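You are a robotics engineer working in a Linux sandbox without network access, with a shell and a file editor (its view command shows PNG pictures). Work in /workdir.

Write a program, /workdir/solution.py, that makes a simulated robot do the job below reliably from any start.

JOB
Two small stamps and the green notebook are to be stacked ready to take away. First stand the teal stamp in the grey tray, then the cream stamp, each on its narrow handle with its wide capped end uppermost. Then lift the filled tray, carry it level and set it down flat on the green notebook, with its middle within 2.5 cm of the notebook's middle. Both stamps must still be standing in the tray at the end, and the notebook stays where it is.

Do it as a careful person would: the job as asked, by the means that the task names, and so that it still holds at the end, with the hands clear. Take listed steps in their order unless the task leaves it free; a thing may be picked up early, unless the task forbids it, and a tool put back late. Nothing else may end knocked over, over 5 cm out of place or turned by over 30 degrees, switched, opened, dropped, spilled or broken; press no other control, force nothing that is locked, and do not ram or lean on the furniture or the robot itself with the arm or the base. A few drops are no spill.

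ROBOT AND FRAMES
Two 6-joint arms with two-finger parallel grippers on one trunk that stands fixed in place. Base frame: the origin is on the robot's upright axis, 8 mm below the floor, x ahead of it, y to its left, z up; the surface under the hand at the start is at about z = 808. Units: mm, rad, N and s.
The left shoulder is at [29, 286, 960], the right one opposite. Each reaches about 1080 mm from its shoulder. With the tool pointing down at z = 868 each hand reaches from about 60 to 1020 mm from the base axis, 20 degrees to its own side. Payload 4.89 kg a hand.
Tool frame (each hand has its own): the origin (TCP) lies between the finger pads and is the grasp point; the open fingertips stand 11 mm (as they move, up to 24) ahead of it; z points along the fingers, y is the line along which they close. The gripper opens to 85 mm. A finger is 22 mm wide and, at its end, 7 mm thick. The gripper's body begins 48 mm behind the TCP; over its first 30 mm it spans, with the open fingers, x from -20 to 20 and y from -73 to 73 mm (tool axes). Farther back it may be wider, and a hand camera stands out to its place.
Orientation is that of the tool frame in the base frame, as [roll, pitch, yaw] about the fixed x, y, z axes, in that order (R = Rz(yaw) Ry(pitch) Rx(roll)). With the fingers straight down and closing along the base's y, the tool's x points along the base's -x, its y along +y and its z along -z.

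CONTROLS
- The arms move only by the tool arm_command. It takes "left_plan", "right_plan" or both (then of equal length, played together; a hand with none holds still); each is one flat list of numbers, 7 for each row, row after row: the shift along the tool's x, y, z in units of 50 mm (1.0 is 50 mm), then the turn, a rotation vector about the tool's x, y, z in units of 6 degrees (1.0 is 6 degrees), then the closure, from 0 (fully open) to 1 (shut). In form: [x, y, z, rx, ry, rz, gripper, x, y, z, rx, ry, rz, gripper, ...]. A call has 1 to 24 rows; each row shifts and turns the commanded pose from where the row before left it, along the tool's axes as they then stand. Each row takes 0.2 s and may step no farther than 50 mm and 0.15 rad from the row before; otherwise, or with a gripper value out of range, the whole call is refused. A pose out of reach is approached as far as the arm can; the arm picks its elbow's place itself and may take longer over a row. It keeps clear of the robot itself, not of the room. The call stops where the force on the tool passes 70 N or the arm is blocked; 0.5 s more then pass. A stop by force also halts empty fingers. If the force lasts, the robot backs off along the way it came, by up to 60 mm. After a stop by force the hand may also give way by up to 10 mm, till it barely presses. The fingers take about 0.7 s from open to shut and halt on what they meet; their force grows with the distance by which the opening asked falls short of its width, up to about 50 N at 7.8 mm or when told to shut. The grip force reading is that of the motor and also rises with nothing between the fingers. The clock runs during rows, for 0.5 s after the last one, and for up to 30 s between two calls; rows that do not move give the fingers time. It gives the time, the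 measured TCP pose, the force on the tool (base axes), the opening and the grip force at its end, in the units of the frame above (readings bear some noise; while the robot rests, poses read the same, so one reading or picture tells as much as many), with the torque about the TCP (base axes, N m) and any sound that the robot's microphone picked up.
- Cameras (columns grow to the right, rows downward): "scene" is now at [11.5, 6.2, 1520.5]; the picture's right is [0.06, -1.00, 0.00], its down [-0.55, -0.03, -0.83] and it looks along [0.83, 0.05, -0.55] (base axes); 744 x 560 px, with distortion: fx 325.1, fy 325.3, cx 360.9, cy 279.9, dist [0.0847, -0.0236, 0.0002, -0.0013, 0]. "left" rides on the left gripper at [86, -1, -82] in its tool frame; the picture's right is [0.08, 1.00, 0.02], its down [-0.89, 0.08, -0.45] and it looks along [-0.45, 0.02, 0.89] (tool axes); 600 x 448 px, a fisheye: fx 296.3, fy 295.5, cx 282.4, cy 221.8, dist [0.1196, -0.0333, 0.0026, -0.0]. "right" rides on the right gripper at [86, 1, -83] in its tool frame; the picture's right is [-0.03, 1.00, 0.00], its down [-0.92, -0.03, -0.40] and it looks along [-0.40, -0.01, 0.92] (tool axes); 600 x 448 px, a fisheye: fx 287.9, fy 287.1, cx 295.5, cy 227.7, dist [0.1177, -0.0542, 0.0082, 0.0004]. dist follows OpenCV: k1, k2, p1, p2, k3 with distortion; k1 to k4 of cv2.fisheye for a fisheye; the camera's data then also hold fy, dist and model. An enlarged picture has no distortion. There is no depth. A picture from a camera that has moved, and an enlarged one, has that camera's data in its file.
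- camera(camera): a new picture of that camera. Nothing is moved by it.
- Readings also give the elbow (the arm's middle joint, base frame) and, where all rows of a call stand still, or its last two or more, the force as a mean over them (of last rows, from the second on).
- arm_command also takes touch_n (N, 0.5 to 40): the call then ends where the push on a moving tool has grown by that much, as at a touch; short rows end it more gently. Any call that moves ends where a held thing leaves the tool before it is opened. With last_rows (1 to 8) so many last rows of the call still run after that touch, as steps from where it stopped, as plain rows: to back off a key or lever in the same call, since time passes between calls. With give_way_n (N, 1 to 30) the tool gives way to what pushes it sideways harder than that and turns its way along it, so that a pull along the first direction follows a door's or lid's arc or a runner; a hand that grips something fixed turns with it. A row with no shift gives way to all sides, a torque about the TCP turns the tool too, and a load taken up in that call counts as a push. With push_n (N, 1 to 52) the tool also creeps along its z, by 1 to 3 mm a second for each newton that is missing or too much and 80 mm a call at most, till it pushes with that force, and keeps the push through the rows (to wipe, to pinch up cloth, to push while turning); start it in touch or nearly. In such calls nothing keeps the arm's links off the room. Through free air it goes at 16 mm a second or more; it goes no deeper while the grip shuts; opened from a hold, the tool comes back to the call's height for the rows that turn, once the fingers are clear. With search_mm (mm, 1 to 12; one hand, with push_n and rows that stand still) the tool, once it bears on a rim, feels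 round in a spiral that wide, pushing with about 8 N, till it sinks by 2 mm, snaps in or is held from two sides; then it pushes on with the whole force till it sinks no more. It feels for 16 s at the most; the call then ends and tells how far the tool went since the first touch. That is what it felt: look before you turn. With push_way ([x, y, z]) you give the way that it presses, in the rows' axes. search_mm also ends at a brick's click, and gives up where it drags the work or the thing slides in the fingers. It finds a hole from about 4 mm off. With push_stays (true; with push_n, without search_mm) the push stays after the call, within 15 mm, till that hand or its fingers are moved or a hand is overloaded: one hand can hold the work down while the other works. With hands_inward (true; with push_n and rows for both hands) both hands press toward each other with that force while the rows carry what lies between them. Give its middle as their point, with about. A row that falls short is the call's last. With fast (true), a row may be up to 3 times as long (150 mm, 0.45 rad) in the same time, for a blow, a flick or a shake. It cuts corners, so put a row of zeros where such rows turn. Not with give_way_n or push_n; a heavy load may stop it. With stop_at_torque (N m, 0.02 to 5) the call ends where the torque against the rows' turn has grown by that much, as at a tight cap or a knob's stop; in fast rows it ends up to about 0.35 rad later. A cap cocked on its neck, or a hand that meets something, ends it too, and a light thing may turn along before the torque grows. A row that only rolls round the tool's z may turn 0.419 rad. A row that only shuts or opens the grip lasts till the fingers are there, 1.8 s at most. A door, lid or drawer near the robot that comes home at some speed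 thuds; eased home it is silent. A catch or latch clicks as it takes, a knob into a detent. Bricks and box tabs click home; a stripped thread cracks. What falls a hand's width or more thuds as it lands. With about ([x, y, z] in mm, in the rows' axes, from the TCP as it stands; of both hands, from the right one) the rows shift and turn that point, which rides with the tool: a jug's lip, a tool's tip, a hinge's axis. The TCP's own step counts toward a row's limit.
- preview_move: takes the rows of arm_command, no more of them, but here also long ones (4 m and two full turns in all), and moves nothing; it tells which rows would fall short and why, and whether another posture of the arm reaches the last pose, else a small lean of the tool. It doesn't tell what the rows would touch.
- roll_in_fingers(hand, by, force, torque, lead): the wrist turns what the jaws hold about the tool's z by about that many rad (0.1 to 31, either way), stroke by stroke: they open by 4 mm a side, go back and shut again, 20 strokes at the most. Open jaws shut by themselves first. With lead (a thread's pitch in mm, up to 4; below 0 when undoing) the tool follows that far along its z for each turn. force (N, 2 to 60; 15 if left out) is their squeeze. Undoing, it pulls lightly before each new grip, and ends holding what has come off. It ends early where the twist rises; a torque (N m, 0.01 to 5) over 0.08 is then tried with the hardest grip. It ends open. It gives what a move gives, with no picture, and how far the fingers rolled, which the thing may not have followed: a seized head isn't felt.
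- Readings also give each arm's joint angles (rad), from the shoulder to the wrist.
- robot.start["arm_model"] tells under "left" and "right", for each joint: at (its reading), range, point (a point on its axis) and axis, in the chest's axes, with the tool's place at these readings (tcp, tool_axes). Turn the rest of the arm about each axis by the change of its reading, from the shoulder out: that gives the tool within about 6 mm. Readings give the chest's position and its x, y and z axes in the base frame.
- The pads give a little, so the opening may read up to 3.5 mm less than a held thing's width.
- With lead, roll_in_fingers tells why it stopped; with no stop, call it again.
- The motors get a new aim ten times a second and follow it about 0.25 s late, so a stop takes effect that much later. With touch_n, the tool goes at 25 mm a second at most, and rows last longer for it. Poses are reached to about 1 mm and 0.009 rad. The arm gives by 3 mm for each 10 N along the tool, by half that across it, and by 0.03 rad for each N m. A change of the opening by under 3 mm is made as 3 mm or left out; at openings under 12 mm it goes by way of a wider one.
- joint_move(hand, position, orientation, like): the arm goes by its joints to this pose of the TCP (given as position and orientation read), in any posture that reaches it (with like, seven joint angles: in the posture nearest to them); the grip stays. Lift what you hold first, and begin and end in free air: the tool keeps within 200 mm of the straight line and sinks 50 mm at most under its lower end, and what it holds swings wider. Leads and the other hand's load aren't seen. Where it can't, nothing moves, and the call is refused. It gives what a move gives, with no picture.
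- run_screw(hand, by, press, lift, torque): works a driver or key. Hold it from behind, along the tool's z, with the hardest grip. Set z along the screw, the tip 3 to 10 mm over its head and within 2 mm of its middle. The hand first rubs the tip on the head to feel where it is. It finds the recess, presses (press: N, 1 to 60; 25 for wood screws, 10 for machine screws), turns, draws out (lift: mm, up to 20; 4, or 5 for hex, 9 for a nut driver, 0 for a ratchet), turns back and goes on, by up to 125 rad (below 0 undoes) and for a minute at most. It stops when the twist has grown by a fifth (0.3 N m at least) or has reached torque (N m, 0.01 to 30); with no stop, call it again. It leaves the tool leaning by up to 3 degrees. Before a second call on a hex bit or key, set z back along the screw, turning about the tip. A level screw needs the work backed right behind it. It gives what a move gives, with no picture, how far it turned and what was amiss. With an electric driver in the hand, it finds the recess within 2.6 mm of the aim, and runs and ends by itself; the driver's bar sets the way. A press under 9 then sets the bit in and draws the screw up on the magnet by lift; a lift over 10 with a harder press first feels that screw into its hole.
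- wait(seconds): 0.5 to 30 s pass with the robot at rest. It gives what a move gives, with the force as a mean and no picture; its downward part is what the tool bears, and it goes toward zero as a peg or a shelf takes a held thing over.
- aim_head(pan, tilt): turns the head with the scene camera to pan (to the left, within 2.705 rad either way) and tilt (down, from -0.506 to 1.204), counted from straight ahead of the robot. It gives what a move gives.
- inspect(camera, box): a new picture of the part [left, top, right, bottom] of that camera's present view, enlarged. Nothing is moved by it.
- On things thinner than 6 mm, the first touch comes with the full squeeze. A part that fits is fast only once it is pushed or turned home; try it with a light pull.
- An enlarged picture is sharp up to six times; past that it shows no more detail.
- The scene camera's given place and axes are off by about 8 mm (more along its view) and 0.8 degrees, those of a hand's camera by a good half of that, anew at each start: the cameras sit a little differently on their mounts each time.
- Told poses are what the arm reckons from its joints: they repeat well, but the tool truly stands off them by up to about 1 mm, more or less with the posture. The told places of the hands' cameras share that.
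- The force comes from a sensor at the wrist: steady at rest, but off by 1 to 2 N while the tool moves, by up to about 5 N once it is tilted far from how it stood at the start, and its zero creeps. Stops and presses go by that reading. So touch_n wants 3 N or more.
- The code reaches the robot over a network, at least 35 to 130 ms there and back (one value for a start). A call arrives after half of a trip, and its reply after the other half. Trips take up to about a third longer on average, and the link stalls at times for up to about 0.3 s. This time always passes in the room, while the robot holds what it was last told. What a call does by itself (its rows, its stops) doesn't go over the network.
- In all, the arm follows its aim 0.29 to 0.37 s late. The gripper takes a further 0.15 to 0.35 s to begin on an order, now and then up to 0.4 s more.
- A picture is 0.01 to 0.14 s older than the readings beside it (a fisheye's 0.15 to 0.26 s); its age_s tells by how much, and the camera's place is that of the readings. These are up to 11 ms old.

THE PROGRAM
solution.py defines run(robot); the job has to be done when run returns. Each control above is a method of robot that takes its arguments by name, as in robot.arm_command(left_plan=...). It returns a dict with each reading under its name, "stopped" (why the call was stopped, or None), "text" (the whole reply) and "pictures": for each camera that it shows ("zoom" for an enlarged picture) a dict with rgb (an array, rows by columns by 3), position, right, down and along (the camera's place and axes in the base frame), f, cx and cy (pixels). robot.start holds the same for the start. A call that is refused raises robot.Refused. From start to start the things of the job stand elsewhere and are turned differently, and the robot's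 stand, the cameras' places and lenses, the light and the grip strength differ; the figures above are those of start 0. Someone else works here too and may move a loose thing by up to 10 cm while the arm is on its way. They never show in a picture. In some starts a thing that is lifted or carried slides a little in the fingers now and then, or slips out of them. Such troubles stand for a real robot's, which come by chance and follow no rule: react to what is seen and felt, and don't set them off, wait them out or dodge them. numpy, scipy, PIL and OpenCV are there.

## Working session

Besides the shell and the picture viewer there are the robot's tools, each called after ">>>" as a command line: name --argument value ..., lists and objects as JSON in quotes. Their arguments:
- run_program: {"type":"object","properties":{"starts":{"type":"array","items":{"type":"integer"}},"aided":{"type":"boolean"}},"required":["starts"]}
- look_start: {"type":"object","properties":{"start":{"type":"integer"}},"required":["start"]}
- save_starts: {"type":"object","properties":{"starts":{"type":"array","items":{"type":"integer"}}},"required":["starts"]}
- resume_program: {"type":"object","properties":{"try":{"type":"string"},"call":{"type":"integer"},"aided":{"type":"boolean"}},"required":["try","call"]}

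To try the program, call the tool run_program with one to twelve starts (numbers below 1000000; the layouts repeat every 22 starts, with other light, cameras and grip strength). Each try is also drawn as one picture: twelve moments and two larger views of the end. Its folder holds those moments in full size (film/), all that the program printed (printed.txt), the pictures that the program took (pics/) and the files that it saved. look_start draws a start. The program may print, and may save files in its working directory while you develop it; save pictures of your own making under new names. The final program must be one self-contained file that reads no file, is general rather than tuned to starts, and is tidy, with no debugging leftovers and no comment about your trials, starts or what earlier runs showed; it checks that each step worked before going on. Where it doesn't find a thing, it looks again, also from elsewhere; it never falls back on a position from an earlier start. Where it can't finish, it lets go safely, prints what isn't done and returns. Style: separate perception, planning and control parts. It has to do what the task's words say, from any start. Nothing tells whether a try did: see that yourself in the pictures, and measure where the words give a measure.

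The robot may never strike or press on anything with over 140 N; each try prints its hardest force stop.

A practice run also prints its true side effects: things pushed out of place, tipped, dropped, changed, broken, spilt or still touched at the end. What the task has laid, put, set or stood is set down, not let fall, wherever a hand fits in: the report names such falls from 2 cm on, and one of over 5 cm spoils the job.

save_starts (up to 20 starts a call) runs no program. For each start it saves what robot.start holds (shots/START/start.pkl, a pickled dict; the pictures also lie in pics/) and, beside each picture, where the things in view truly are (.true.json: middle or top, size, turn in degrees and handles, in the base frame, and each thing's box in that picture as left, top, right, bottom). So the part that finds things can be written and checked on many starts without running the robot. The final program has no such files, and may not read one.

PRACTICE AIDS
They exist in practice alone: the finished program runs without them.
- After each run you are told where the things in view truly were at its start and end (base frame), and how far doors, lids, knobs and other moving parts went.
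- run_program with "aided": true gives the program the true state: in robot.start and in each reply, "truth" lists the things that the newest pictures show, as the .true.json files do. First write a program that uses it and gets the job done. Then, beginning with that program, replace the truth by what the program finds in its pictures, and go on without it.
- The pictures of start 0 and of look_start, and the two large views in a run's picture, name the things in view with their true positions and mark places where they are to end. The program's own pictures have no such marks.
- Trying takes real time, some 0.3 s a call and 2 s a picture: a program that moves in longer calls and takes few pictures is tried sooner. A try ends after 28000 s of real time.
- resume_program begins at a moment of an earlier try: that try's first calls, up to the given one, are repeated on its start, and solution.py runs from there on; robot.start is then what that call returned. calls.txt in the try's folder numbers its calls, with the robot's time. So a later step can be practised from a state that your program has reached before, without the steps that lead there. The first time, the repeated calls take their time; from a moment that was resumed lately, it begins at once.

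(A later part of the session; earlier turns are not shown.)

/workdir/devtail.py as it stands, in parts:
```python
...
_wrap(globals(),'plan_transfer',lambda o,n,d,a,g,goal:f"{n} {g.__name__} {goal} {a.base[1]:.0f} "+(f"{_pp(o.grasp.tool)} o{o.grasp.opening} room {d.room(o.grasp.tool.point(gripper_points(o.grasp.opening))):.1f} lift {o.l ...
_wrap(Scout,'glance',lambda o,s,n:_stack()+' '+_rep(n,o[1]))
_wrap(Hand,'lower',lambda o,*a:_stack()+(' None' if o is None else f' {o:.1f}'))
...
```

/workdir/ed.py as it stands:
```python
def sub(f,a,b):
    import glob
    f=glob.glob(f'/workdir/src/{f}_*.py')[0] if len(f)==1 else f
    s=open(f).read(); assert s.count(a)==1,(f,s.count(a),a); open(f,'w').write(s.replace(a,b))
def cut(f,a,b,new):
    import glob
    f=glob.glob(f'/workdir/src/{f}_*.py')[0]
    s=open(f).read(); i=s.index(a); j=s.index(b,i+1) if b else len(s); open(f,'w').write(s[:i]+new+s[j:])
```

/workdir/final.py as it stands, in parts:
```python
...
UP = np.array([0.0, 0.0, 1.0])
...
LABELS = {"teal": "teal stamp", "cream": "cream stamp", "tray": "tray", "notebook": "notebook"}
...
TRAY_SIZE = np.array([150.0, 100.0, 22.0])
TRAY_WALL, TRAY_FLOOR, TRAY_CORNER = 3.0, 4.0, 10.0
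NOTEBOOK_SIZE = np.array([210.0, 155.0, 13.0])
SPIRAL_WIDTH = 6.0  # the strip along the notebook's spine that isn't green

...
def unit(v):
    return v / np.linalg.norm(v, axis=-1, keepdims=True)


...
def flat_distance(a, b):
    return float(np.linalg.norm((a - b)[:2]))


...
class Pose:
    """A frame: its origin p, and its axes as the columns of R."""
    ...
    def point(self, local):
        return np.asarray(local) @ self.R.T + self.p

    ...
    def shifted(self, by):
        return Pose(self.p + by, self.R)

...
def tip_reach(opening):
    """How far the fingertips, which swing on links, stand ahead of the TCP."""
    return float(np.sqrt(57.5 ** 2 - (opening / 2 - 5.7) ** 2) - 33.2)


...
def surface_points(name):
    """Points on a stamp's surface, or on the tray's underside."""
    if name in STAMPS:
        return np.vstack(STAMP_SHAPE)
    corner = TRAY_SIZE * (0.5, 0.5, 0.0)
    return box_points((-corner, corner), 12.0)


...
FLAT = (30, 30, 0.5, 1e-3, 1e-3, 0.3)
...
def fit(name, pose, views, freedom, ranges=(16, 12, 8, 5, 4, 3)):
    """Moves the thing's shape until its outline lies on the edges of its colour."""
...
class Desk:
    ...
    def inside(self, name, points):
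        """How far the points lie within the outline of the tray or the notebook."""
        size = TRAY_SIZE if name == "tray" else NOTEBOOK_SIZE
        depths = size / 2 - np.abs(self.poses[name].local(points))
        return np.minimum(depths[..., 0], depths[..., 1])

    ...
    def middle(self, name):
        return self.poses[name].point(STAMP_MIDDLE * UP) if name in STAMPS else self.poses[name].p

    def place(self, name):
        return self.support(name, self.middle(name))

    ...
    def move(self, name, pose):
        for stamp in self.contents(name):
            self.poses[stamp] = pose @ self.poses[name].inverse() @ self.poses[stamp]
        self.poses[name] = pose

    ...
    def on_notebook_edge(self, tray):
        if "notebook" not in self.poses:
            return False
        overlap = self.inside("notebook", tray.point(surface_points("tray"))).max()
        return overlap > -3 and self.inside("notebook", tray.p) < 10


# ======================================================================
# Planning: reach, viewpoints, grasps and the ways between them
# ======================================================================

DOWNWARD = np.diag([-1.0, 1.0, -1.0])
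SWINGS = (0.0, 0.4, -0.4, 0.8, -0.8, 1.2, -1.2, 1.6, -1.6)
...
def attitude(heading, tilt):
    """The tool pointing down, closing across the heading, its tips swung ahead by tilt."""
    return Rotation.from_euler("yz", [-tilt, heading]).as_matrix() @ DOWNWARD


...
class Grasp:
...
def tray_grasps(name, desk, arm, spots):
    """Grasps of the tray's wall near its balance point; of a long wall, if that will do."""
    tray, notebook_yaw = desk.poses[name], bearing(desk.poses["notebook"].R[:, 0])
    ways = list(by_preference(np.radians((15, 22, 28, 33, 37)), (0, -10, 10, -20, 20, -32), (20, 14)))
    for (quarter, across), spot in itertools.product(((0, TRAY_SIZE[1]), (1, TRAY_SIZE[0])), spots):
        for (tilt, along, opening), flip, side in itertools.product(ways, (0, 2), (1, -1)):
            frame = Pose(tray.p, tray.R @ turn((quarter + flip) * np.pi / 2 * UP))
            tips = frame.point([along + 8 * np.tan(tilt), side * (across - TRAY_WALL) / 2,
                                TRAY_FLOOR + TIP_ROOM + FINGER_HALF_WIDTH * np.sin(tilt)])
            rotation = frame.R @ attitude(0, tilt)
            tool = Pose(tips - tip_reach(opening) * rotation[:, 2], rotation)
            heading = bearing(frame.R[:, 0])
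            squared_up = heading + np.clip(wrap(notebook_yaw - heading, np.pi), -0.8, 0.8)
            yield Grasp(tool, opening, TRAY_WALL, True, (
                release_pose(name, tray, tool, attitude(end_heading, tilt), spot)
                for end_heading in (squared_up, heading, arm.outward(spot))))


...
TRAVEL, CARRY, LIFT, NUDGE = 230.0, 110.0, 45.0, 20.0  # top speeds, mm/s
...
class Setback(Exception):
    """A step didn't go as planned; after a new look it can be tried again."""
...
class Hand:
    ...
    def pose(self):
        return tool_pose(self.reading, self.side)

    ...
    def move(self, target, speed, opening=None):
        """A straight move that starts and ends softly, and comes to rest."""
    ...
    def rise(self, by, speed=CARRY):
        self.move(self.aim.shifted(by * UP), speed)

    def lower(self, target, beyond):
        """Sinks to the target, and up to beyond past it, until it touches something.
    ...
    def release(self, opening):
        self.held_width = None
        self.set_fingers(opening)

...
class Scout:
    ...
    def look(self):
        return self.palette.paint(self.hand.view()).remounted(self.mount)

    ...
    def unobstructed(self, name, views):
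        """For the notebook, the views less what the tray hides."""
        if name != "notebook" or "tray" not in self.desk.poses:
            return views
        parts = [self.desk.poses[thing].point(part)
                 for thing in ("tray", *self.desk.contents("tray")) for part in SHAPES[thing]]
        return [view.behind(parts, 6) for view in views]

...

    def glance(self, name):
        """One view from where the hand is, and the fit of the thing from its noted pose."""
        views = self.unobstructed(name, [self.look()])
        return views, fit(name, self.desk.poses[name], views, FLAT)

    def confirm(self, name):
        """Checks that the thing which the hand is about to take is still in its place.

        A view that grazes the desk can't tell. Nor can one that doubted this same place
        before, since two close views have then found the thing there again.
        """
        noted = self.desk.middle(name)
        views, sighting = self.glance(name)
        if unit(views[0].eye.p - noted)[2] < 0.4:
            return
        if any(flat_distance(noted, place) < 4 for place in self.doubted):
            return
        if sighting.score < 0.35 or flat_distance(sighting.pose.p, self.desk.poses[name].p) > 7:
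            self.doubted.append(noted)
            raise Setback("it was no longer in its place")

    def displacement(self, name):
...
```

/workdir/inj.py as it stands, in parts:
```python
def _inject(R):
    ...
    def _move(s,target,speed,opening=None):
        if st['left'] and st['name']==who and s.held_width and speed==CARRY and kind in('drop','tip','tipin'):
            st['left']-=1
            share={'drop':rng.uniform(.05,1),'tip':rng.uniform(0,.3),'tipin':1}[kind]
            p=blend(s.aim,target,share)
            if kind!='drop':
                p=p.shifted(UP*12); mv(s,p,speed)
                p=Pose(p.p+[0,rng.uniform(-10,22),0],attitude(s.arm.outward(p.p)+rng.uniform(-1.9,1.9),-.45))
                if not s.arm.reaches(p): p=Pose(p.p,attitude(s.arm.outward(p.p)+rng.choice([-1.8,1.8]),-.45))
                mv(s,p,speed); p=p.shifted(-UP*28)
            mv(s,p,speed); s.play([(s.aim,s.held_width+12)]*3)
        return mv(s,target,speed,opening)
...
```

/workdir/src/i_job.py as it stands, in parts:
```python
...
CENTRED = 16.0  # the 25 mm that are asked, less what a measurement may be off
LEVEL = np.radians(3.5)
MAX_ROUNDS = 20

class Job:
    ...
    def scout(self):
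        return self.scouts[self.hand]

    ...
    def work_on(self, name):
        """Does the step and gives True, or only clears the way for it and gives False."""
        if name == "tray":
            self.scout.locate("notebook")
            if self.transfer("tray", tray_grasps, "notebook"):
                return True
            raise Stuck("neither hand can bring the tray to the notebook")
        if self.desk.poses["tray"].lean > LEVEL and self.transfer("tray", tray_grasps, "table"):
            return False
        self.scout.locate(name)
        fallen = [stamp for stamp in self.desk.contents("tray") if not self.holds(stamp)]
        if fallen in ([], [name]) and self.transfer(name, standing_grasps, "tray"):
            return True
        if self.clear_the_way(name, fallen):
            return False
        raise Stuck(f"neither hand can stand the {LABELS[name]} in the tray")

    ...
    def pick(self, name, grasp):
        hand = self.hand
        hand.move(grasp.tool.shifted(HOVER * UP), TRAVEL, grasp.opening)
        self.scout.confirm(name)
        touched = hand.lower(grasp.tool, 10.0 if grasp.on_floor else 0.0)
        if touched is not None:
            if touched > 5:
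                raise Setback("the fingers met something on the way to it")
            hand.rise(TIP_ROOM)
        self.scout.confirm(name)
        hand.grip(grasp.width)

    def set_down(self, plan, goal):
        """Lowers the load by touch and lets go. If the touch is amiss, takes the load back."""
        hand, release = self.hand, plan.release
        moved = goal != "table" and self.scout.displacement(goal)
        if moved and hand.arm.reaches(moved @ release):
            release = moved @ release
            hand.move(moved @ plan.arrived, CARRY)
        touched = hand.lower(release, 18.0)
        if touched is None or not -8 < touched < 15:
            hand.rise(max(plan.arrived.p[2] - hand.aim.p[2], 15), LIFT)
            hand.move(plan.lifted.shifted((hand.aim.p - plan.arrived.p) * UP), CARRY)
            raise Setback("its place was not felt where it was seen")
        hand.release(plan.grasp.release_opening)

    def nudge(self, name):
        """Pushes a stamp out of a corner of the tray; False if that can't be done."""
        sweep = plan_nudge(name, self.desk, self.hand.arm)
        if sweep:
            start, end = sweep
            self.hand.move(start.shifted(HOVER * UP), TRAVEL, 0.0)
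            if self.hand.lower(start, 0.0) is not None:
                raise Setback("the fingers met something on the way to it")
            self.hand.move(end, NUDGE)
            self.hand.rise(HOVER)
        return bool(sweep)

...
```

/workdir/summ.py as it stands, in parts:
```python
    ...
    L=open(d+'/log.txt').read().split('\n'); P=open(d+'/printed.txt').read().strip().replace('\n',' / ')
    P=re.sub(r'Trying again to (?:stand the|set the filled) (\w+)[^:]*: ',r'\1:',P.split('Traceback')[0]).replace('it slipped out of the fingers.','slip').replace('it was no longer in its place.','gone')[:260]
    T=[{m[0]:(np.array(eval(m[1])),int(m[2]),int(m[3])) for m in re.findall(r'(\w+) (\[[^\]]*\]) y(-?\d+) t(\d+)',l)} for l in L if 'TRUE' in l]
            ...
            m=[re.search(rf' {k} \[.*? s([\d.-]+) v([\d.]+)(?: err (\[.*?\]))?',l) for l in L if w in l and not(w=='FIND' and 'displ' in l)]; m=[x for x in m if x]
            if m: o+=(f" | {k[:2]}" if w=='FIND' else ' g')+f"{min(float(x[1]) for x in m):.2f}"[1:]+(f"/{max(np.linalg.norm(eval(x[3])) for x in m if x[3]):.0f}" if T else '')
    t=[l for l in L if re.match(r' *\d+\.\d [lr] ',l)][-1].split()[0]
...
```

View /workdir/my/m.png

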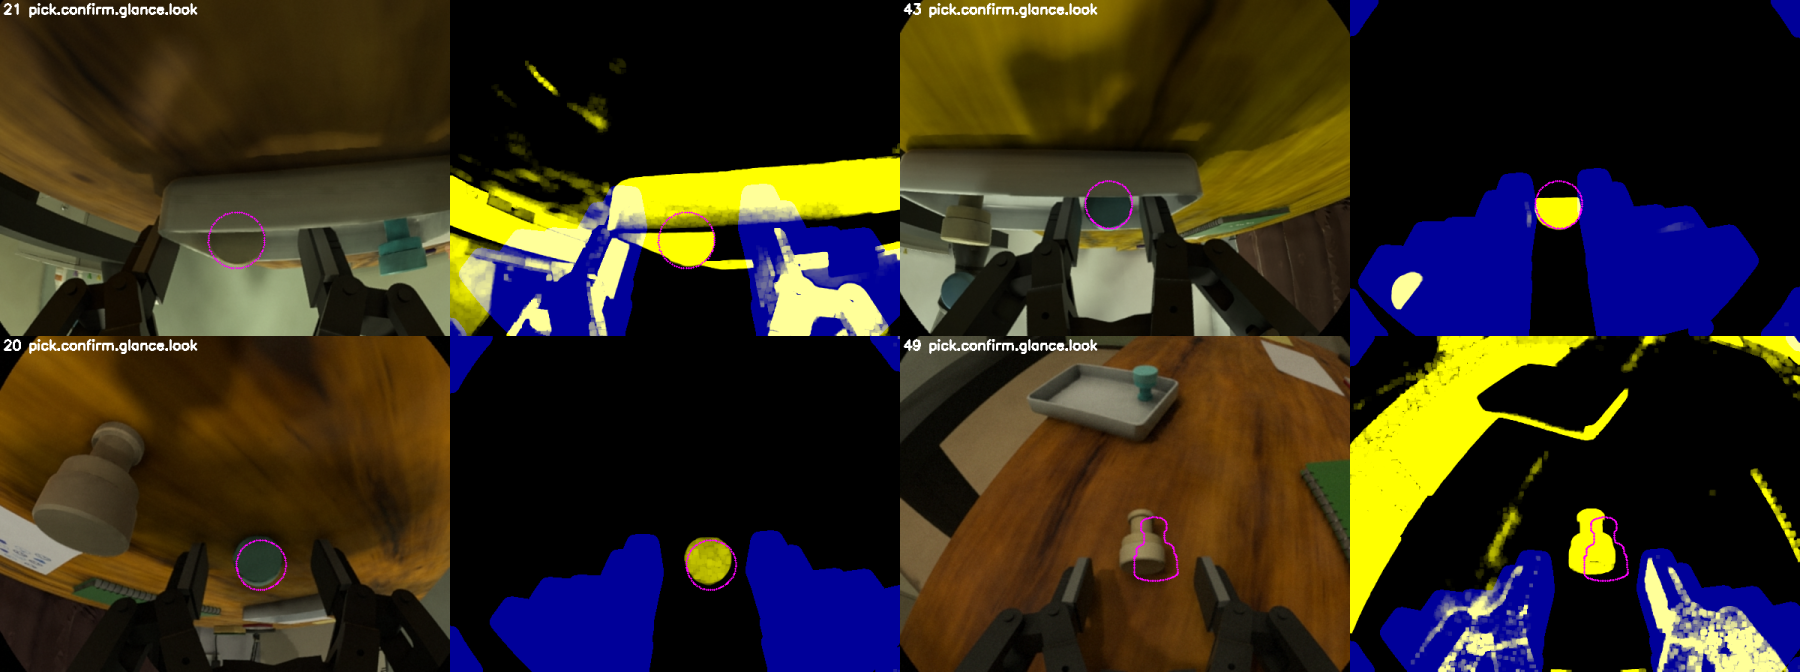

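```bash
cd /workdir && python - <<'E'
from ed import *
cut('h','    def glance(self, name):',None,'''    def glance(self, name):
        """The thing's fit from its noted pose in one view from here; None if that can't tell."""
        views = self.unobstructed(name, [self.look()])
        sighting = fit(name, self.desk.poses[name], views, FLAT)
        grazing = unit(views[0].eye.p - self.desk.middle(name))[2] < 0.4
        return None if grazing or sighting.seen < 0.1 else sighting

    def confirm(self, name, tolerance):
        """Checks that a thing under the hand is still in its place.

        A place is doubted only once: after that, two close views have found the thing there.
        """
        noted, sighting = self.desk.poses[name].p, self.glance(name)
        if not sighting or any(flat_distance(noted, place) < 4 for place in self.doubted):
            return
        if sighting.score < 0.35 or flat_distance(sighting.pose.p, noted) > tolerance:
            self.doubted.append(noted)
            raise Setback(f"the {LABELS[name]} was no longer in its place")


''')
cut('i','    def set_down(self','    def nudge(','''    def set_down(self, plan, goal):
        """Lowers the load by touch and lets go. If its place is amiss, takes the load back."""
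        hand = self.hand
        try:
            if goal != "table":
                self.scout.confirm(goal, PLACE_TOLERANCE)
            touched = hand.lower(plan.release, 18.0)
            if touched is None or not -8 < touched < 15:
                raise Setback("its place was not felt where it was seen")
        except Setback:
            if hand.held_width:
                hand.rise(max(plan.arrived.p[2] - hand.aim.p[2], 8), LIFT)
                hand.move(plan.lifted.shifted((hand.aim.p - plan.arrived.p) * UP), CARRY)
            raise
        hand.release(plan.grasp.release_opening)

''')
s=open('src/i_job.py').read().replace('self.scout.confirm(name)','self.scout.confirm(name, PICK_TOLERANCE)').replace('LEVEL = np.radians(3.5)\n','PICK_TOLERANCE, PLACE_TOLERANCE = 7.0, 16.0  # how far a thing may seem to have moved\n'); open('src/i_job.py','w').write(s)
sub('a','TRAY_WALL, TRAY_FLOOR, TRAY_CORNER = 3.0, 4.0, 10.0\n','TRAY_WALL, TRAY_FLOOR, TRAY_CORNER = 3.0, 4.0, 10.0\nLEVEL = np.radians(3.5)\n')
sub('i','''if self.desk.poses["tray"].lean > LEVEL and self.transfer''','''if self.desk.tray_may_tip() and self.transfer''')
sub('f','''        return overlap > -3 and self.inside("notebook", tray.p) < 10
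''','''        return overlap > -3 and self.inside("notebook", tray.p) < 10

    def tray_may_tip(self):
        """Whether the tray leans on something, or juts out over the notebook's edge."""
        tray = self.poses["tray"]
        overhang = -self.inside("notebook", tray.point(surface_points("tray"))).min()
        return tray.lean > LEVEL or (self.inside("notebook", tray.p) > 0 and overhang > 25)
''')
sub('g','''            rotation = frame.R @ attitude(0, tilt)
            tool = Pose(tips - tip_reach(opening) * rotation[:, 2], rotation)
''','''            # Across the notebook's edge from the tray's middle, a touch on its floor would tip it.
            borne = desk.inside("notebook", tips) * desk.inside("notebook", tray.p) > 0
            rotation = frame.R @ attitude(0, tilt)
            tool = Pose(tips + (0 if borne else 4) * UP - tip_reach(opening) * rotation[:, 2], rotation)
''')
sub('g','yield Grasp(tool, opening, TRAY_WALL, True, (','yield Grasp(tool, opening, TRAY_WALL, borne, (')
E
grep -n "glance" devtail.py; sed -i "s/_rep(n,o\[1\]))/_rep(n,o))/" devtail.py
python - <<'E'
s=open('/workdir/inj1.py').read()
s=s.replace("share={'drop':rng.uniform(.05,1),","share={'drop':rng.uniform(.05,1) if who!='tray' else 1-rng.uniform(30,150)/np.linalg.norm(target.p-s.aim.p),")
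open('/workdir/inj1.py','w').write(s)
s=open('/workdir/summ.py').read()
s=s.replace('''f"{min(float(x[1]) for x in m):.2f}"[1:]''','''f"{min(.99,min(float(x[1]) for x in m)):.2f}"[1:]''').replace(".replace('it was no longer in its place.','gone')",".replace(' was no longer in its place.',' gone')")
open('/workdir/summ.py','w').write(s)
E
(cat inj1.py; echo "SEED=0; MODES=['drop tray','drop tray','drop tray','dest teal','drop tray','dest tray','dest tray','drop tray','drop tray']") > inj.py; ./build.sh dev inj.py
```

```text
53:_wrap(Scout,'glance',lambda o,s,n:_stack()+' '+_rep(n,o[1]))
1357 solution.py
```

>>> run_program --starts '[50,43,52,53,54,55,56,57,58,59]' --aided true

```text
start 50: the program ran to its end; ended at 187 s after 107 calls; force stops 0; side effects: none; picture: runs/014_start50/film.png
truly, at the start (base frame, mm): teal stamp middle [633.0, -18.0, 809.0], turned -92.0 degrees; grey stamp tray top [766.0, 220.0, 797.0], turned -69.0 degrees; cream stamp middle [629.0, -125.0, 809.0], turned -103.0 degrees; grey stamp tray middle [766.0, 220.0, 804.0], turned -69.0 degrees; green notebook middle [987.0, 163.0, 800.0], turned 3.0 degrees; cream stamp cap middle [629.0, -125.0, 823.0], turned -103.0 degrees; teal stamp cap middle [633.0, -18.0, 823.0], turned -92.0 degrees; stamped sheet middle [853.0, -173.0, 794.0], its own corners [[748.0, -74.0, 796.0], [757.0, -286.0, 793.0], [962.0, -274.0, 797.0], [947.0, -60.0, 793.0]], 100% lying open; violet ink pad lid middle [850.0, -342.0, 805.0], turned to -0.0 degrees (shut 0.0, open 178.0); violet ink pad middle [851.0, -343.0, 798.0], turned -32.0 degrees; blank white sheet middle [776.0, 496.0, 794.0], its own corners [[688.0, 590.0, 796.0], [717.0, 382.0, 797.0], [864.0, 403.0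, 793.0], [834.0, 610.0, 793.0]], 100% lying open
truly, at the end (base frame, mm): teal stamp middle [1027.0, 170.0, 826.0], turned -44.0 degrees; grey stamp tray top [991.0, 164.0, 810.0], turned -68.0 degrees; cream stamp middle [960.0, 142.0, 826.0], turned -47.0 degrees; grey stamp tray middle [991.0, 164.0, 817.0], turned -68.0 degrees; green notebook middle [987.0, 163.0, 800.0], turned 3.0 degrees
truly, parts that move: violet ink pad lid turns from 0 (shut) to 178 (open) degrees: -0 at the start, -0 to -0 on the way, -0 at the end; red ink pad lid turns from 0 (shut) to 178 (open) degrees: -0 at the start, -0 to -0 on the way, -0 at the end
INJECT dest tray
Trying again to set the filled tray on the notebook: the notebook was no longer in its place.

start 43: the program ran to its end; ended at 194 s after 105 calls; force stops 0; side effects: none; picture: runs/014_start43/film.png
truly, at the start (base frame, mm): teal stamp middle [655.0, 7.0, 819.0], turned -88.0 degrees; grey stamp tray top [718.0, 214.0, 807.0], turned -78.0 degrees; cream stamp middle [660.0, -111.0, 819.0], turned -75.0 degrees; grey stamp tray middle [718.0, 214.0, 814.0], turned -78.0 degrees; green notebook middle [968.0, 181.0, 810.0], turned -177.0 degrees; cream stamp cap middle [660.0, -111.0, 833.0], turned -75.0 degrees; teal stamp cap middle [655.0, 7.0, 833.0], turned -88.0 degrees; blank white sheet middle [785.0, 520.0, 804.0], its own corners [[695.0, 612.0, 806.0], [729.0, 405.0, 807.0], [875.0, 428.0, 804.0], [841.0, 635.0, 804.0]], 100% lying open; stamped sheet middle [876.0, -147.0, 804.0], its own corners [[769.0, -51.0, 806.0], [784.0, -263.0, 804.0], [988.0, -246.0, 807.0], [968.0, -32.0, 804.0]], 100% lying open; violet ink pad lid middle [812.0, -387.0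, 815.0], turned to -0.0 degrees (shut 0.0, open 178.0); violet ink pad middle [812.0, -388.0, 809.0], turned -88.0 degrees
truly, at the end (base frame, mm): teal stamp middle [990.0, 209.0, 836.0], turned -6.0 degrees; grey stamp tray top [964.0, 182.0, 820.0], turned -32.0 degrees; cream stamp middle [952.0, 147.0, 836.0], turned 15.0 degrees; grey stamp tray middle [964.0, 182.0, 827.0], turned -32.0 degrees; green notebook middle [968.0, 181.0, 810.0], turned -177.0 degrees
truly, parts that move: violet ink pad lid turns from 0 (shut) to 178 (open) degrees: -0 at the start, -0 to -0 on the way, -0 at the end; red ink pad lid turns from 0 (shut) to 178 (open) degrees: -0 at the start, -0 to -0 on the way, -0 at the end
INJECT dest teal
Trying again to stand the teal stamp in the tray: the tray was no longer in its place.

start 52: the program ran to its end; ended at 188 s after 107 calls; force stops 0; side effects: none; picture: runs/014_start52/film.png
truly, at the start (base frame, mm): teal stamp middle [647.0, -80.0, 818.0], turned -74.0 degrees; grey stamp tray top [584.0, 69.0, 806.0], turned -95.0 degrees; cream stamp middle [664.0, -189.0, 818.0], turned -89.0 degrees; grey stamp tray middle [584.0, 69.0, 813.0], turned -95.0 degrees; green notebook middle [787.0, 43.0, 809.0], turned 94.0 degrees; cream stamp cap middle [664.0, -189.0, 832.0], turned -89.0 degrees; teal stamp cap middle [647.0, -80.0, 832.0], turned -74.0 degrees; stamped sheet middle [877.0, -254.0, 803.0], its own corners [[779.0, -147.0, 805.0], [773.0, -360.0, 803.0], [978.0, -363.0, 806.0], [979.0, -148.0, 803.0]], 100% lying open; violet ink pad lid middle [814.0, -493.0, 814.0], turned to -0.0 degrees (shut 0.0, open 178.0); violet ink pad middle [814.0, -494.0, 808.0], turned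 -96.0 degrees; pink stamp middle [943.0, -495.0, 822.0], turned -16.0 degrees; pink stamp cap middle [943.0, -495.0, 808.0], turned -16.0 degrees
truly, at the end (base frame, mm): teal stamp middle [823.0, 43.0, 835.0], turned -41.0 degrees; grey stamp tray top [786.0, 47.0, 819.0], turned -87.0 degrees; cream stamp middle [751.0, 37.0, 835.0], turned -50.0 degrees; grey stamp tray middle [786.0, 47.0, 826.0], turned -87.0 degrees; green notebook middle [787.0, 43.0, 809.0], turned 94.0 degrees
truly, parts that move: violet ink pad lid turns from 0 (shut) to 178 (open) degrees: -0 at the start, -0 to -0 on the way, -0 at the end; red ink pad lid turns from 0 (shut) to 178 (open) degrees: -0 at the start, -0 to -0 on the way, -0 at the end
INJECT dest tray
Trying again to set the filled tray on the notebook: the notebook was no longer in its place.

start 53: the program ran to its end; ended at 174 s after 98 calls; force stops 0; side effects: none; picture: runs/014_start53/film.png
truly, at the start (base frame, mm): teal stamp middle [630.0, -65.0, 817.0], turned -96.0 degrees; grey stamp tray top [636.0, 289.0, 805.0], turned -89.0 degrees; cream stamp middle [638.0, -165.0, 817.0], turned -96.0 degrees; grey stamp tray middle [636.0, 289.0, 812.0], turned -89.0 degrees; green notebook middle [885.0, 22.0, 808.0], turned 135.0 degrees; cream stamp cap middle [638.0, -165.0, 831.0], turned -96.0 degrees; teal stamp cap middle [630.0, -65.0, 831.0], turned -96.0 degrees; stamped sheet middle [832.0, -256.0, 801.0], its own corners [[743.0, -142.0, 803.0], [721.0, -354.0, 801.0], [925.0, -373.0, 805.0], [942.0, -159.0, 801.0]], 100% lying open; blank white sheet middle [858.0, 417.0, 801.0], its own corners [[786.0, 523.0, 804.0], [783.0, 313.0, 805.0], [931.0, 311.0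, 801.0], [933.0, 521.0, 801.0]], 100% lying open; violet ink pad lid middle [837.0, -422.0, 813.0], turned to -0.0 degrees (shut 0.0, open 178.0); violet ink pad middle [837.0, -423.0, 806.0], turned -107.0 degrees
truly, at the end (base frame, mm): teal stamp middle [916.0, 53.0, 834.0], turned -84.0 degrees; grey stamp tray top [883.0, 23.0, 818.0], turned -107.0 degrees; cream stamp middle [850.0, 73.0, 834.0], turned -81.0 degrees; grey stamp tray middle [883.0, 23.0, 825.0], turned -107.0 degrees; green notebook middle [885.0, 22.0, 808.0], turned 135.0 degrees
truly, parts that move: violet ink pad lid turns from 0 (shut) to 178 (open) degrees: -0 at the start, -0 to -0 on the way, -0 at the end; red ink pad lid turns from 0 (shut) to 178 (open) degrees: -0 at the start, -0 to -0 on the way, -0 at the end
INJECT drop tray
Trying again to set the filled tray on the notebook: it slipped out of the fingers.

start 54: the program ran to its end; ended at 190 s after 107 calls; force stops 0; side effects: none; picture: runs/014_start54/film.png
truly, at the start (base frame, mm): teal stamp middle [656.0, 10.0, 806.0], turned -90.0 degrees; grey stamp tray top [603.0, 240.0, 794.0], turned -100.0 degrees; cream stamp middle [653.0, -92.0, 806.0], turned -95.0 degrees; grey stamp tray middle [603.0, 240.0, 801.0], turned -100.0 degrees; green notebook middle [994.0, 208.0, 797.0], turned 126.0 degrees; cream stamp cap middle [653.0, -92.0, 820.0], turned -95.0 degrees; teal stamp cap middle [656.0, 10.0, 820.0], turned -90.0 degrees; stamped sheet middle [873.0, -166.0, 790.0], its own corners [[774.0, -61.0, 793.0], [772.0, -274.0, 790.0], [976.0, -273.0, 794.0], [973.0, -58.0, 790.0]], 100% lying open; violet ink pad lid middle [814.0, -413.0, 802.0], turned to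 -0.0 degrees (shut 0.0, open 178.0); violet ink pad middle [815.0, -414.0, 795.0], turned -43.0 degrees; blank white sheet middle [834.0, 506.0, 790.0], its own corners [[751.0, 605.0, 793.0], [769.0, 396.0, 794.0], [916.0, 408.0, 790.0], [899.0, 617.0, 790.0]], 100% lying open; pink stamp middle [949.0, -399.0, 809.0], turned -16.0 degrees; pink stamp cap middle [949.0, -399.0, 795.0], turned -16.0 degrees
truly, at the end (base frame, mm): teal stamp middle [1026.0, 224.0, 823.0], turned -30.0 degrees; grey stamp tray top [992.0, 210.0, 807.0], turned -54.0 degrees; cream stamp middle [969.0, 183.0, 823.0], turned -28.0 degrees; grey stamp tray middle [992.0, 210.0, 814.0], turned -54.0 degrees; green notebook middle [994.0, 208.0, 797.0], turned 126.0 degrees
truly, parts that move: violet ink pad lid turns from 0 (shut) to 178 (open) degrees: -0 at the start, -0 to -0 on the way, -0 at the end; red ink pad lid turns from 0 (shut) to 178 (open) degrees: -0 at the start, -0 to -0 on the way, -0 at the end
INJECT dest teal
Trying again to stand the teal stamp in the tray: the tray was no longer in its place.

start 55: the program ran to its end; ended at 567 s after 306 calls; force stops 0; side effects: none; picture: runs/014_start55/film.png
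truly, at the start (base frame, mm): teal stamp middle [627.0, 2.0, 819.0], turned -88.0 degrees; grey stamp tray top [849.0, 298.0, 807.0], turned -68.0 degrees; cream stamp middle [633.0, -108.0, 819.0], turned -85.0 degrees; grey stamp tray middle [849.0, 298.0, 814.0], turned -68.0 degrees; green notebook middle [884.0, 118.0, 810.0], turned -164.0 degrees; cream stamp cap middle [633.0, -108.0, 833.0], turned -85.0 degrees; stamped sheet middle [853.0, -155.0, 804.0], its own corners [[747.0, -57.0, 806.0], [759.0, -269.0, 804.0], [963.0, -255.0, 807.0], [946.0, -41.0, 804.0]], 100% lying open; blank white sheet middle [771.0, 513.0, 804.0], its own corners [[683.0, 606.0, 806.0], [714.0, 399.0, 807.0], [860.0, 420.0, 804.0], [829.0, 628.0, 804.0]], 100% lying open; violet ink pad lid middle [869.0, -374.0, 815.0], turned to -0.0 degrees (shut 0.0, open 178.0); violet ink pad middle [869.0, -375.0, 808.0], turned -119.0 degrees; teal stamp cap middle [627.0, 2.0, 833.0], turned -88.0 degrees; pink stamp middle [957.0, -378.0, 822.0], turned -44.0 degrees; pink stamp cap middle [957.0, -378.0, 809.0], turned -44.0 degrees; red ink pad lid middle [935.0, 483.0, 815.0], turned to -0.0 degrees (shut 0.0, open 178.0); red ink pad middle [935.0, 482.0, 808.0], turned -72.0 degrees
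truly, at the end (base frame, mm): teal stamp middle [863.0, 150.0, 836.0], turned -80.0 degrees; grey stamp tray top [881.0, 117.0, 820.0], turned 16.0 degrees; cream stamp middle [882.0, 79.0, 836.0], turned 15.0 degrees; grey stamp tray middle [881.0, 117.0, 827.0], turned 16.0 degrees; green notebook middle [884.0, 118.0, 810.0], turned -164.0 degrees
truly, parts that move: violet ink pad lid turns from 0 (shut) to 178 (open) degrees: -0 at the start, -0 to -0 on the way, -0 at the end; red ink pad lid turns from 0 (shut) to 178 (open) degrees: -0 at the start, -0 to -0 on the way, -0 at the end; desk lamp switch slides from 0 (shut) to 2 (open) mm: -0 at the start, -0 to -0 on the way, -0 at the end
INJECT drop tray
Trying again to set the filled tray on the notebook: it slipped out of the fingers.
Trying again to stand the cream stamp in the tray: the fingers got no firm hold of it.

start 56: the program ran to its end; ended at 161 s after 96 calls; force stops 0; side effects: none; picture: runs/014_start56/film.png
truly, at the start (base frame, mm): teal stamp middle [609.0, -46.0, 815.0], turned -77.0 degrees; grey stamp tray top [600.0, 116.0, 803.0], turned -102.0 degrees; cream stamp middle [609.0, -155.0, 815.0], turned -98.0 degrees; grey stamp tray middle [600.0, 116.0, 810.0], turned -102.0 degrees; green notebook middle [870.0, 34.0, 806.0], turned 122.0 degrees; cream stamp cap middle [609.0, -155.0, 829.0], turned -98.0 degrees; violet ink pad lid middle [763.0, -418.0, 811.0], turned to -0.0 degrees (shut 0.0, open 178.0); stamped sheet middle [825.0, -213.0, 800.0], its own corners [[729.0, -106.0, 802.0], [721.0, -318.0, 800.0], [926.0, -323.0, 803.0], [928.0, -108.0, 800.0]], 100% lying open; violet ink pad middle [764.0, -419.0, 805.0], turned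 -101.0 degrees; teal stamp cap middle [609.0, -46.0, 829.0], turned -77.0 degrees; pink stamp middle [910.0, -451.0, 819.0], turned -48.0 degrees; pink stamp cap middle [910.0, -451.0, 805.0], turned -48.0 degrees; blank white sheet middle [805.0, 460.0, 800.0], its own corners [[725.0, 560.0, 802.0], [737.0, 351.0, 803.0], [885.0, 359.0, 800.0], [873.0, 569.0, 800.0]], 100% lying open
truly, at the end (base frame, mm): teal stamp middle [903.0, 51.0, 832.0], turned -16.0 degrees; grey stamp tray top [868.0, 37.0, 816.0], turned -58.0 degrees; cream stamp middle [841.0, 12.0, 832.0], turned -28.0 degrees; grey stamp tray middle [868.0, 37.0, 823.0], turned -58.0 degrees; green notebook middle [870.0, 34.0, 806.0], turned 122.0 degrees
truly, parts that move: violet ink pad lid turns from 0 (shut) to 178 (open) degrees: -0 at the start, -0 to -0 on the way, -0 at the end; red ink pad lid turns from 0 (shut) to 178 (open) degrees: -0 at the start, -0 to -0 on the way, -0 at the end
INJECT drop tray
Trying again to set the filled tray on the notebook: it slipped out of the fingers.

start 57: the program ran to its end; ended at 170 s after 98 calls; force stops 0; side effects: none; picture: runs/014_start57/film.png
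truly, at the start (base frame, mm): teal stamp middle [601.0, -58.0, 817.0], turned -84.0 degrees; grey stamp tray top [641.0, 170.0, 805.0], turned -99.0 degrees; cream stamp middle [611.0, -156.0, 817.0], turned -72.0 degrees; grey stamp tray middle [641.0, 170.0, 812.0], turned -99.0 degrees; green notebook middle [941.0, 21.0, 807.0], turned -101.0 degrees; cream stamp cap middle [611.0, -156.0, 831.0], turned -72.0 degrees; blank white sheet middle [818.0, 438.0, 801.0], its own corners [[743.0, 542.0, 804.0], [746.0, 332.0, 805.0], [894.0, 334.0, 801.0], [891.0, 544.0, 801.0]], 100% lying open; teal stamp cap middle [601.0, -58.0, 831.0], turned -84.0 degrees; violet ink pad lid middle [769.0, -401.0, 813.0], turned to -0.0 degrees (shut 0.0, open 178.0); violet ink pad middle [769.0, -402.0, 806.0], turned -77.0 degrees; stamped sheet middle [812.0, -235.0, 801.0], its own corners [[720.0, -124.0, 803.0], [703.0, -336.0, 801.0], [908.0, -349.0, 804.0], [919.0, -135.0, 801.0]], 100% lying open; red ink pad lid middle [977.0, 452.0, 813.0], turned to -0.0 degrees (shut 0.0, open 178.0); red ink pad middle [977.0, 451.0, 806.0], turned -112.0 degrees; yellow slip middle [802.0, 669.0, 801.0], its own corners [[757.0, 748.0, 804.0], [742.0, 601.0, 801.0], [846.0, 590.0, 804.0], [862.0, 737.0, 801.0]], 100% lying open; sponge middle [1082.0, 364.0, 817.0]
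truly, at the end (base frame, mm): teal stamp middle [972.0, 6.0, 834.0], turned -64.0 degrees; grey stamp tray top [939.0, 19.0, 818.0], turned -101.0 degrees; cream stamp middle [902.0, 21.0, 834.0], turned -47.0 degrees; grey stamp tray middle [939.0, 19.0, 825.0], turned -101.0 degrees; green notebook middle [941.0, 21.0, 807.0], turned -101.0 degrees
truly, parts that move: violet ink pad lid turns from 0 (shut) to 178 (open) degrees: -0 at the start, -0 to -0 on the way, -0 at the end; red ink pad lid turns from 0 (shut) to 178 (open) degrees: -0 at the start, -0 to -0 on the way, -0 at the end
INJECT drop tray
Trying again to set the filled tray on the notebook: it slipped out of the fingers.

start 58: the program ran to its end; ended at 173 s after 106 calls; force stops 0; side effects: none; picture: runs/014_start58/film.png
truly, at the start (base frame, mm): teal stamp middle [649.0, -22.0, 807.0], turned -84.0 degrees; grey stamp tray top [758.0, 223.0, 795.0], turned -92.0 degrees; cream stamp middle [660.0, -133.0, 807.0], turned -91.0 degrees; grey stamp tray middle [758.0, 223.0, 802.0], turned -92.0 degrees; green notebook middle [1005.0, 154.0, 797.0], turned -19.0 degrees; cream stamp cap middle [660.0, -133.0, 821.0], turned -91.0 degrees; teal stamp cap middle [649.0, -22.0, 821.0], turned -84.0 degrees
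truly, at the end (base frame, mm): teal stamp middle [1057.0, 120.0, 824.0], turned -62.0 degrees; grey stamp tray top [1010.0, 153.0, 808.0], turned -84.0 degrees; cream stamp middle [985.0, 115.0, 824.0], turned -63.0 degrees; grey stamp tray middle [1010.0, 153.0, 815.0], turned -84.0 degrees; green notebook middle [1005.0, 154.0, 797.0], turned -19.0 degrees
truly, parts that move: violet ink pad lid turns from 0 (shut) to 178 (open) degrees: -0 at the start, -0 to -0 on the way, -0 at the end; red ink pad lid turns from 0 (shut) to 178 (open) degrees: -0 at the start, -0 to -0 on the way, -0 at the end
INJECT dest tray
Trying again to set the filled tray on the notebook: it slipped out of the fingers.

start 59: the program ran to its end; ended at 436 s after 259 calls; force stops 0; side effects: none; picture: runs/014_start59/film.png
truly, at the start (base frame, mm): teal stamp middle [598.0, -90.0, 812.0], turned -99.0 degrees; grey stamp tray top [703.0, 52.0, 800.0], turned -107.0 degrees; cream stamp middle [590.0, -190.0, 812.0], turned -76.0 degrees; grey stamp tray middle [703.0, 52.0, 807.0], turned -107.0 degrees; green notebook middle [1005.0, -14.0, 802.0], turned 146.0 degrees; cream stamp cap middle [590.0, -190.0, 826.0], turned -76.0 degrees; blank white sheet middle [829.0, 381.0, 796.0], its own corners [[757.0, 487.0, 798.0], [753.0, 277.0, 799.0], [901.0, 274.0, 796.0], [905.0, 484.0, 796.0]], 100% lying open; stamped sheet middle [798.0, -292.0, 796.0], its own corners [[710.0, -177.0, 798.0], [686.0, -389.0, 796.0], [890.0, -409.0, 799.0], [909.0, -195.0, 796.0]], 100% lying open; teal stamp cap middle [598.0, -90.0, 826.0], turned -99.0 degrees; violet ink pad lid middle [758.0, -527.0, 808.0], turned to -0.0 degrees (shut 0.0, open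 178.0); violet ink pad middle [758.0, -528.0, 801.0], turned -133.0 degrees; pink stamp middle [852.0, -550.0, 815.0], turned -21.0 degrees; pink stamp cap middle [852.0, -550.0, 801.0], turned -21.0 degrees; red ink pad lid middle [1005.0, 415.0, 808.0], turned to -0.0 degrees (shut 0.0, open 178.0); red ink pad middle [1005.0, 414.0, 801.0], turned -75.0 degrees
truly, at the end (base frame, mm): teal stamp middle [1037.0, -24.0, 829.0], turned -71.0 degrees; grey stamp tray top [1004.0, -11.0, 813.0], turned -101.0 degrees; cream stamp middle [965.0, -12.0, 829.0], turned 80.0 degrees; grey stamp tray middle [1004.0, -11.0, 820.0], turned -101.0 degrees; green notebook middle [1005.0, -14.0, 802.0], turned 146.0 degrees
truly, parts that move: violet ink pad lid turns from 0 (shut) to 178 (open) degrees: -0 at the start, -0 to -0 on the way, -0 at the end; red ink pad lid turns from 0 (shut) to 178 (open) degrees: -0 at the start, -0 to -0 on the way, -0 at the end
INJECT dest tray
Trying again to set the filled tray on the notebook: the tray was no longer in its place.
Trying again to set the filled tray on the notebook: it slipped out of the fingers.
Trying again to stand the teal stamp in the tray: the cream stamp was no longer in its place.
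Trying again to stand the teal stamp in the tray: the left arm was stopped on its way.
```

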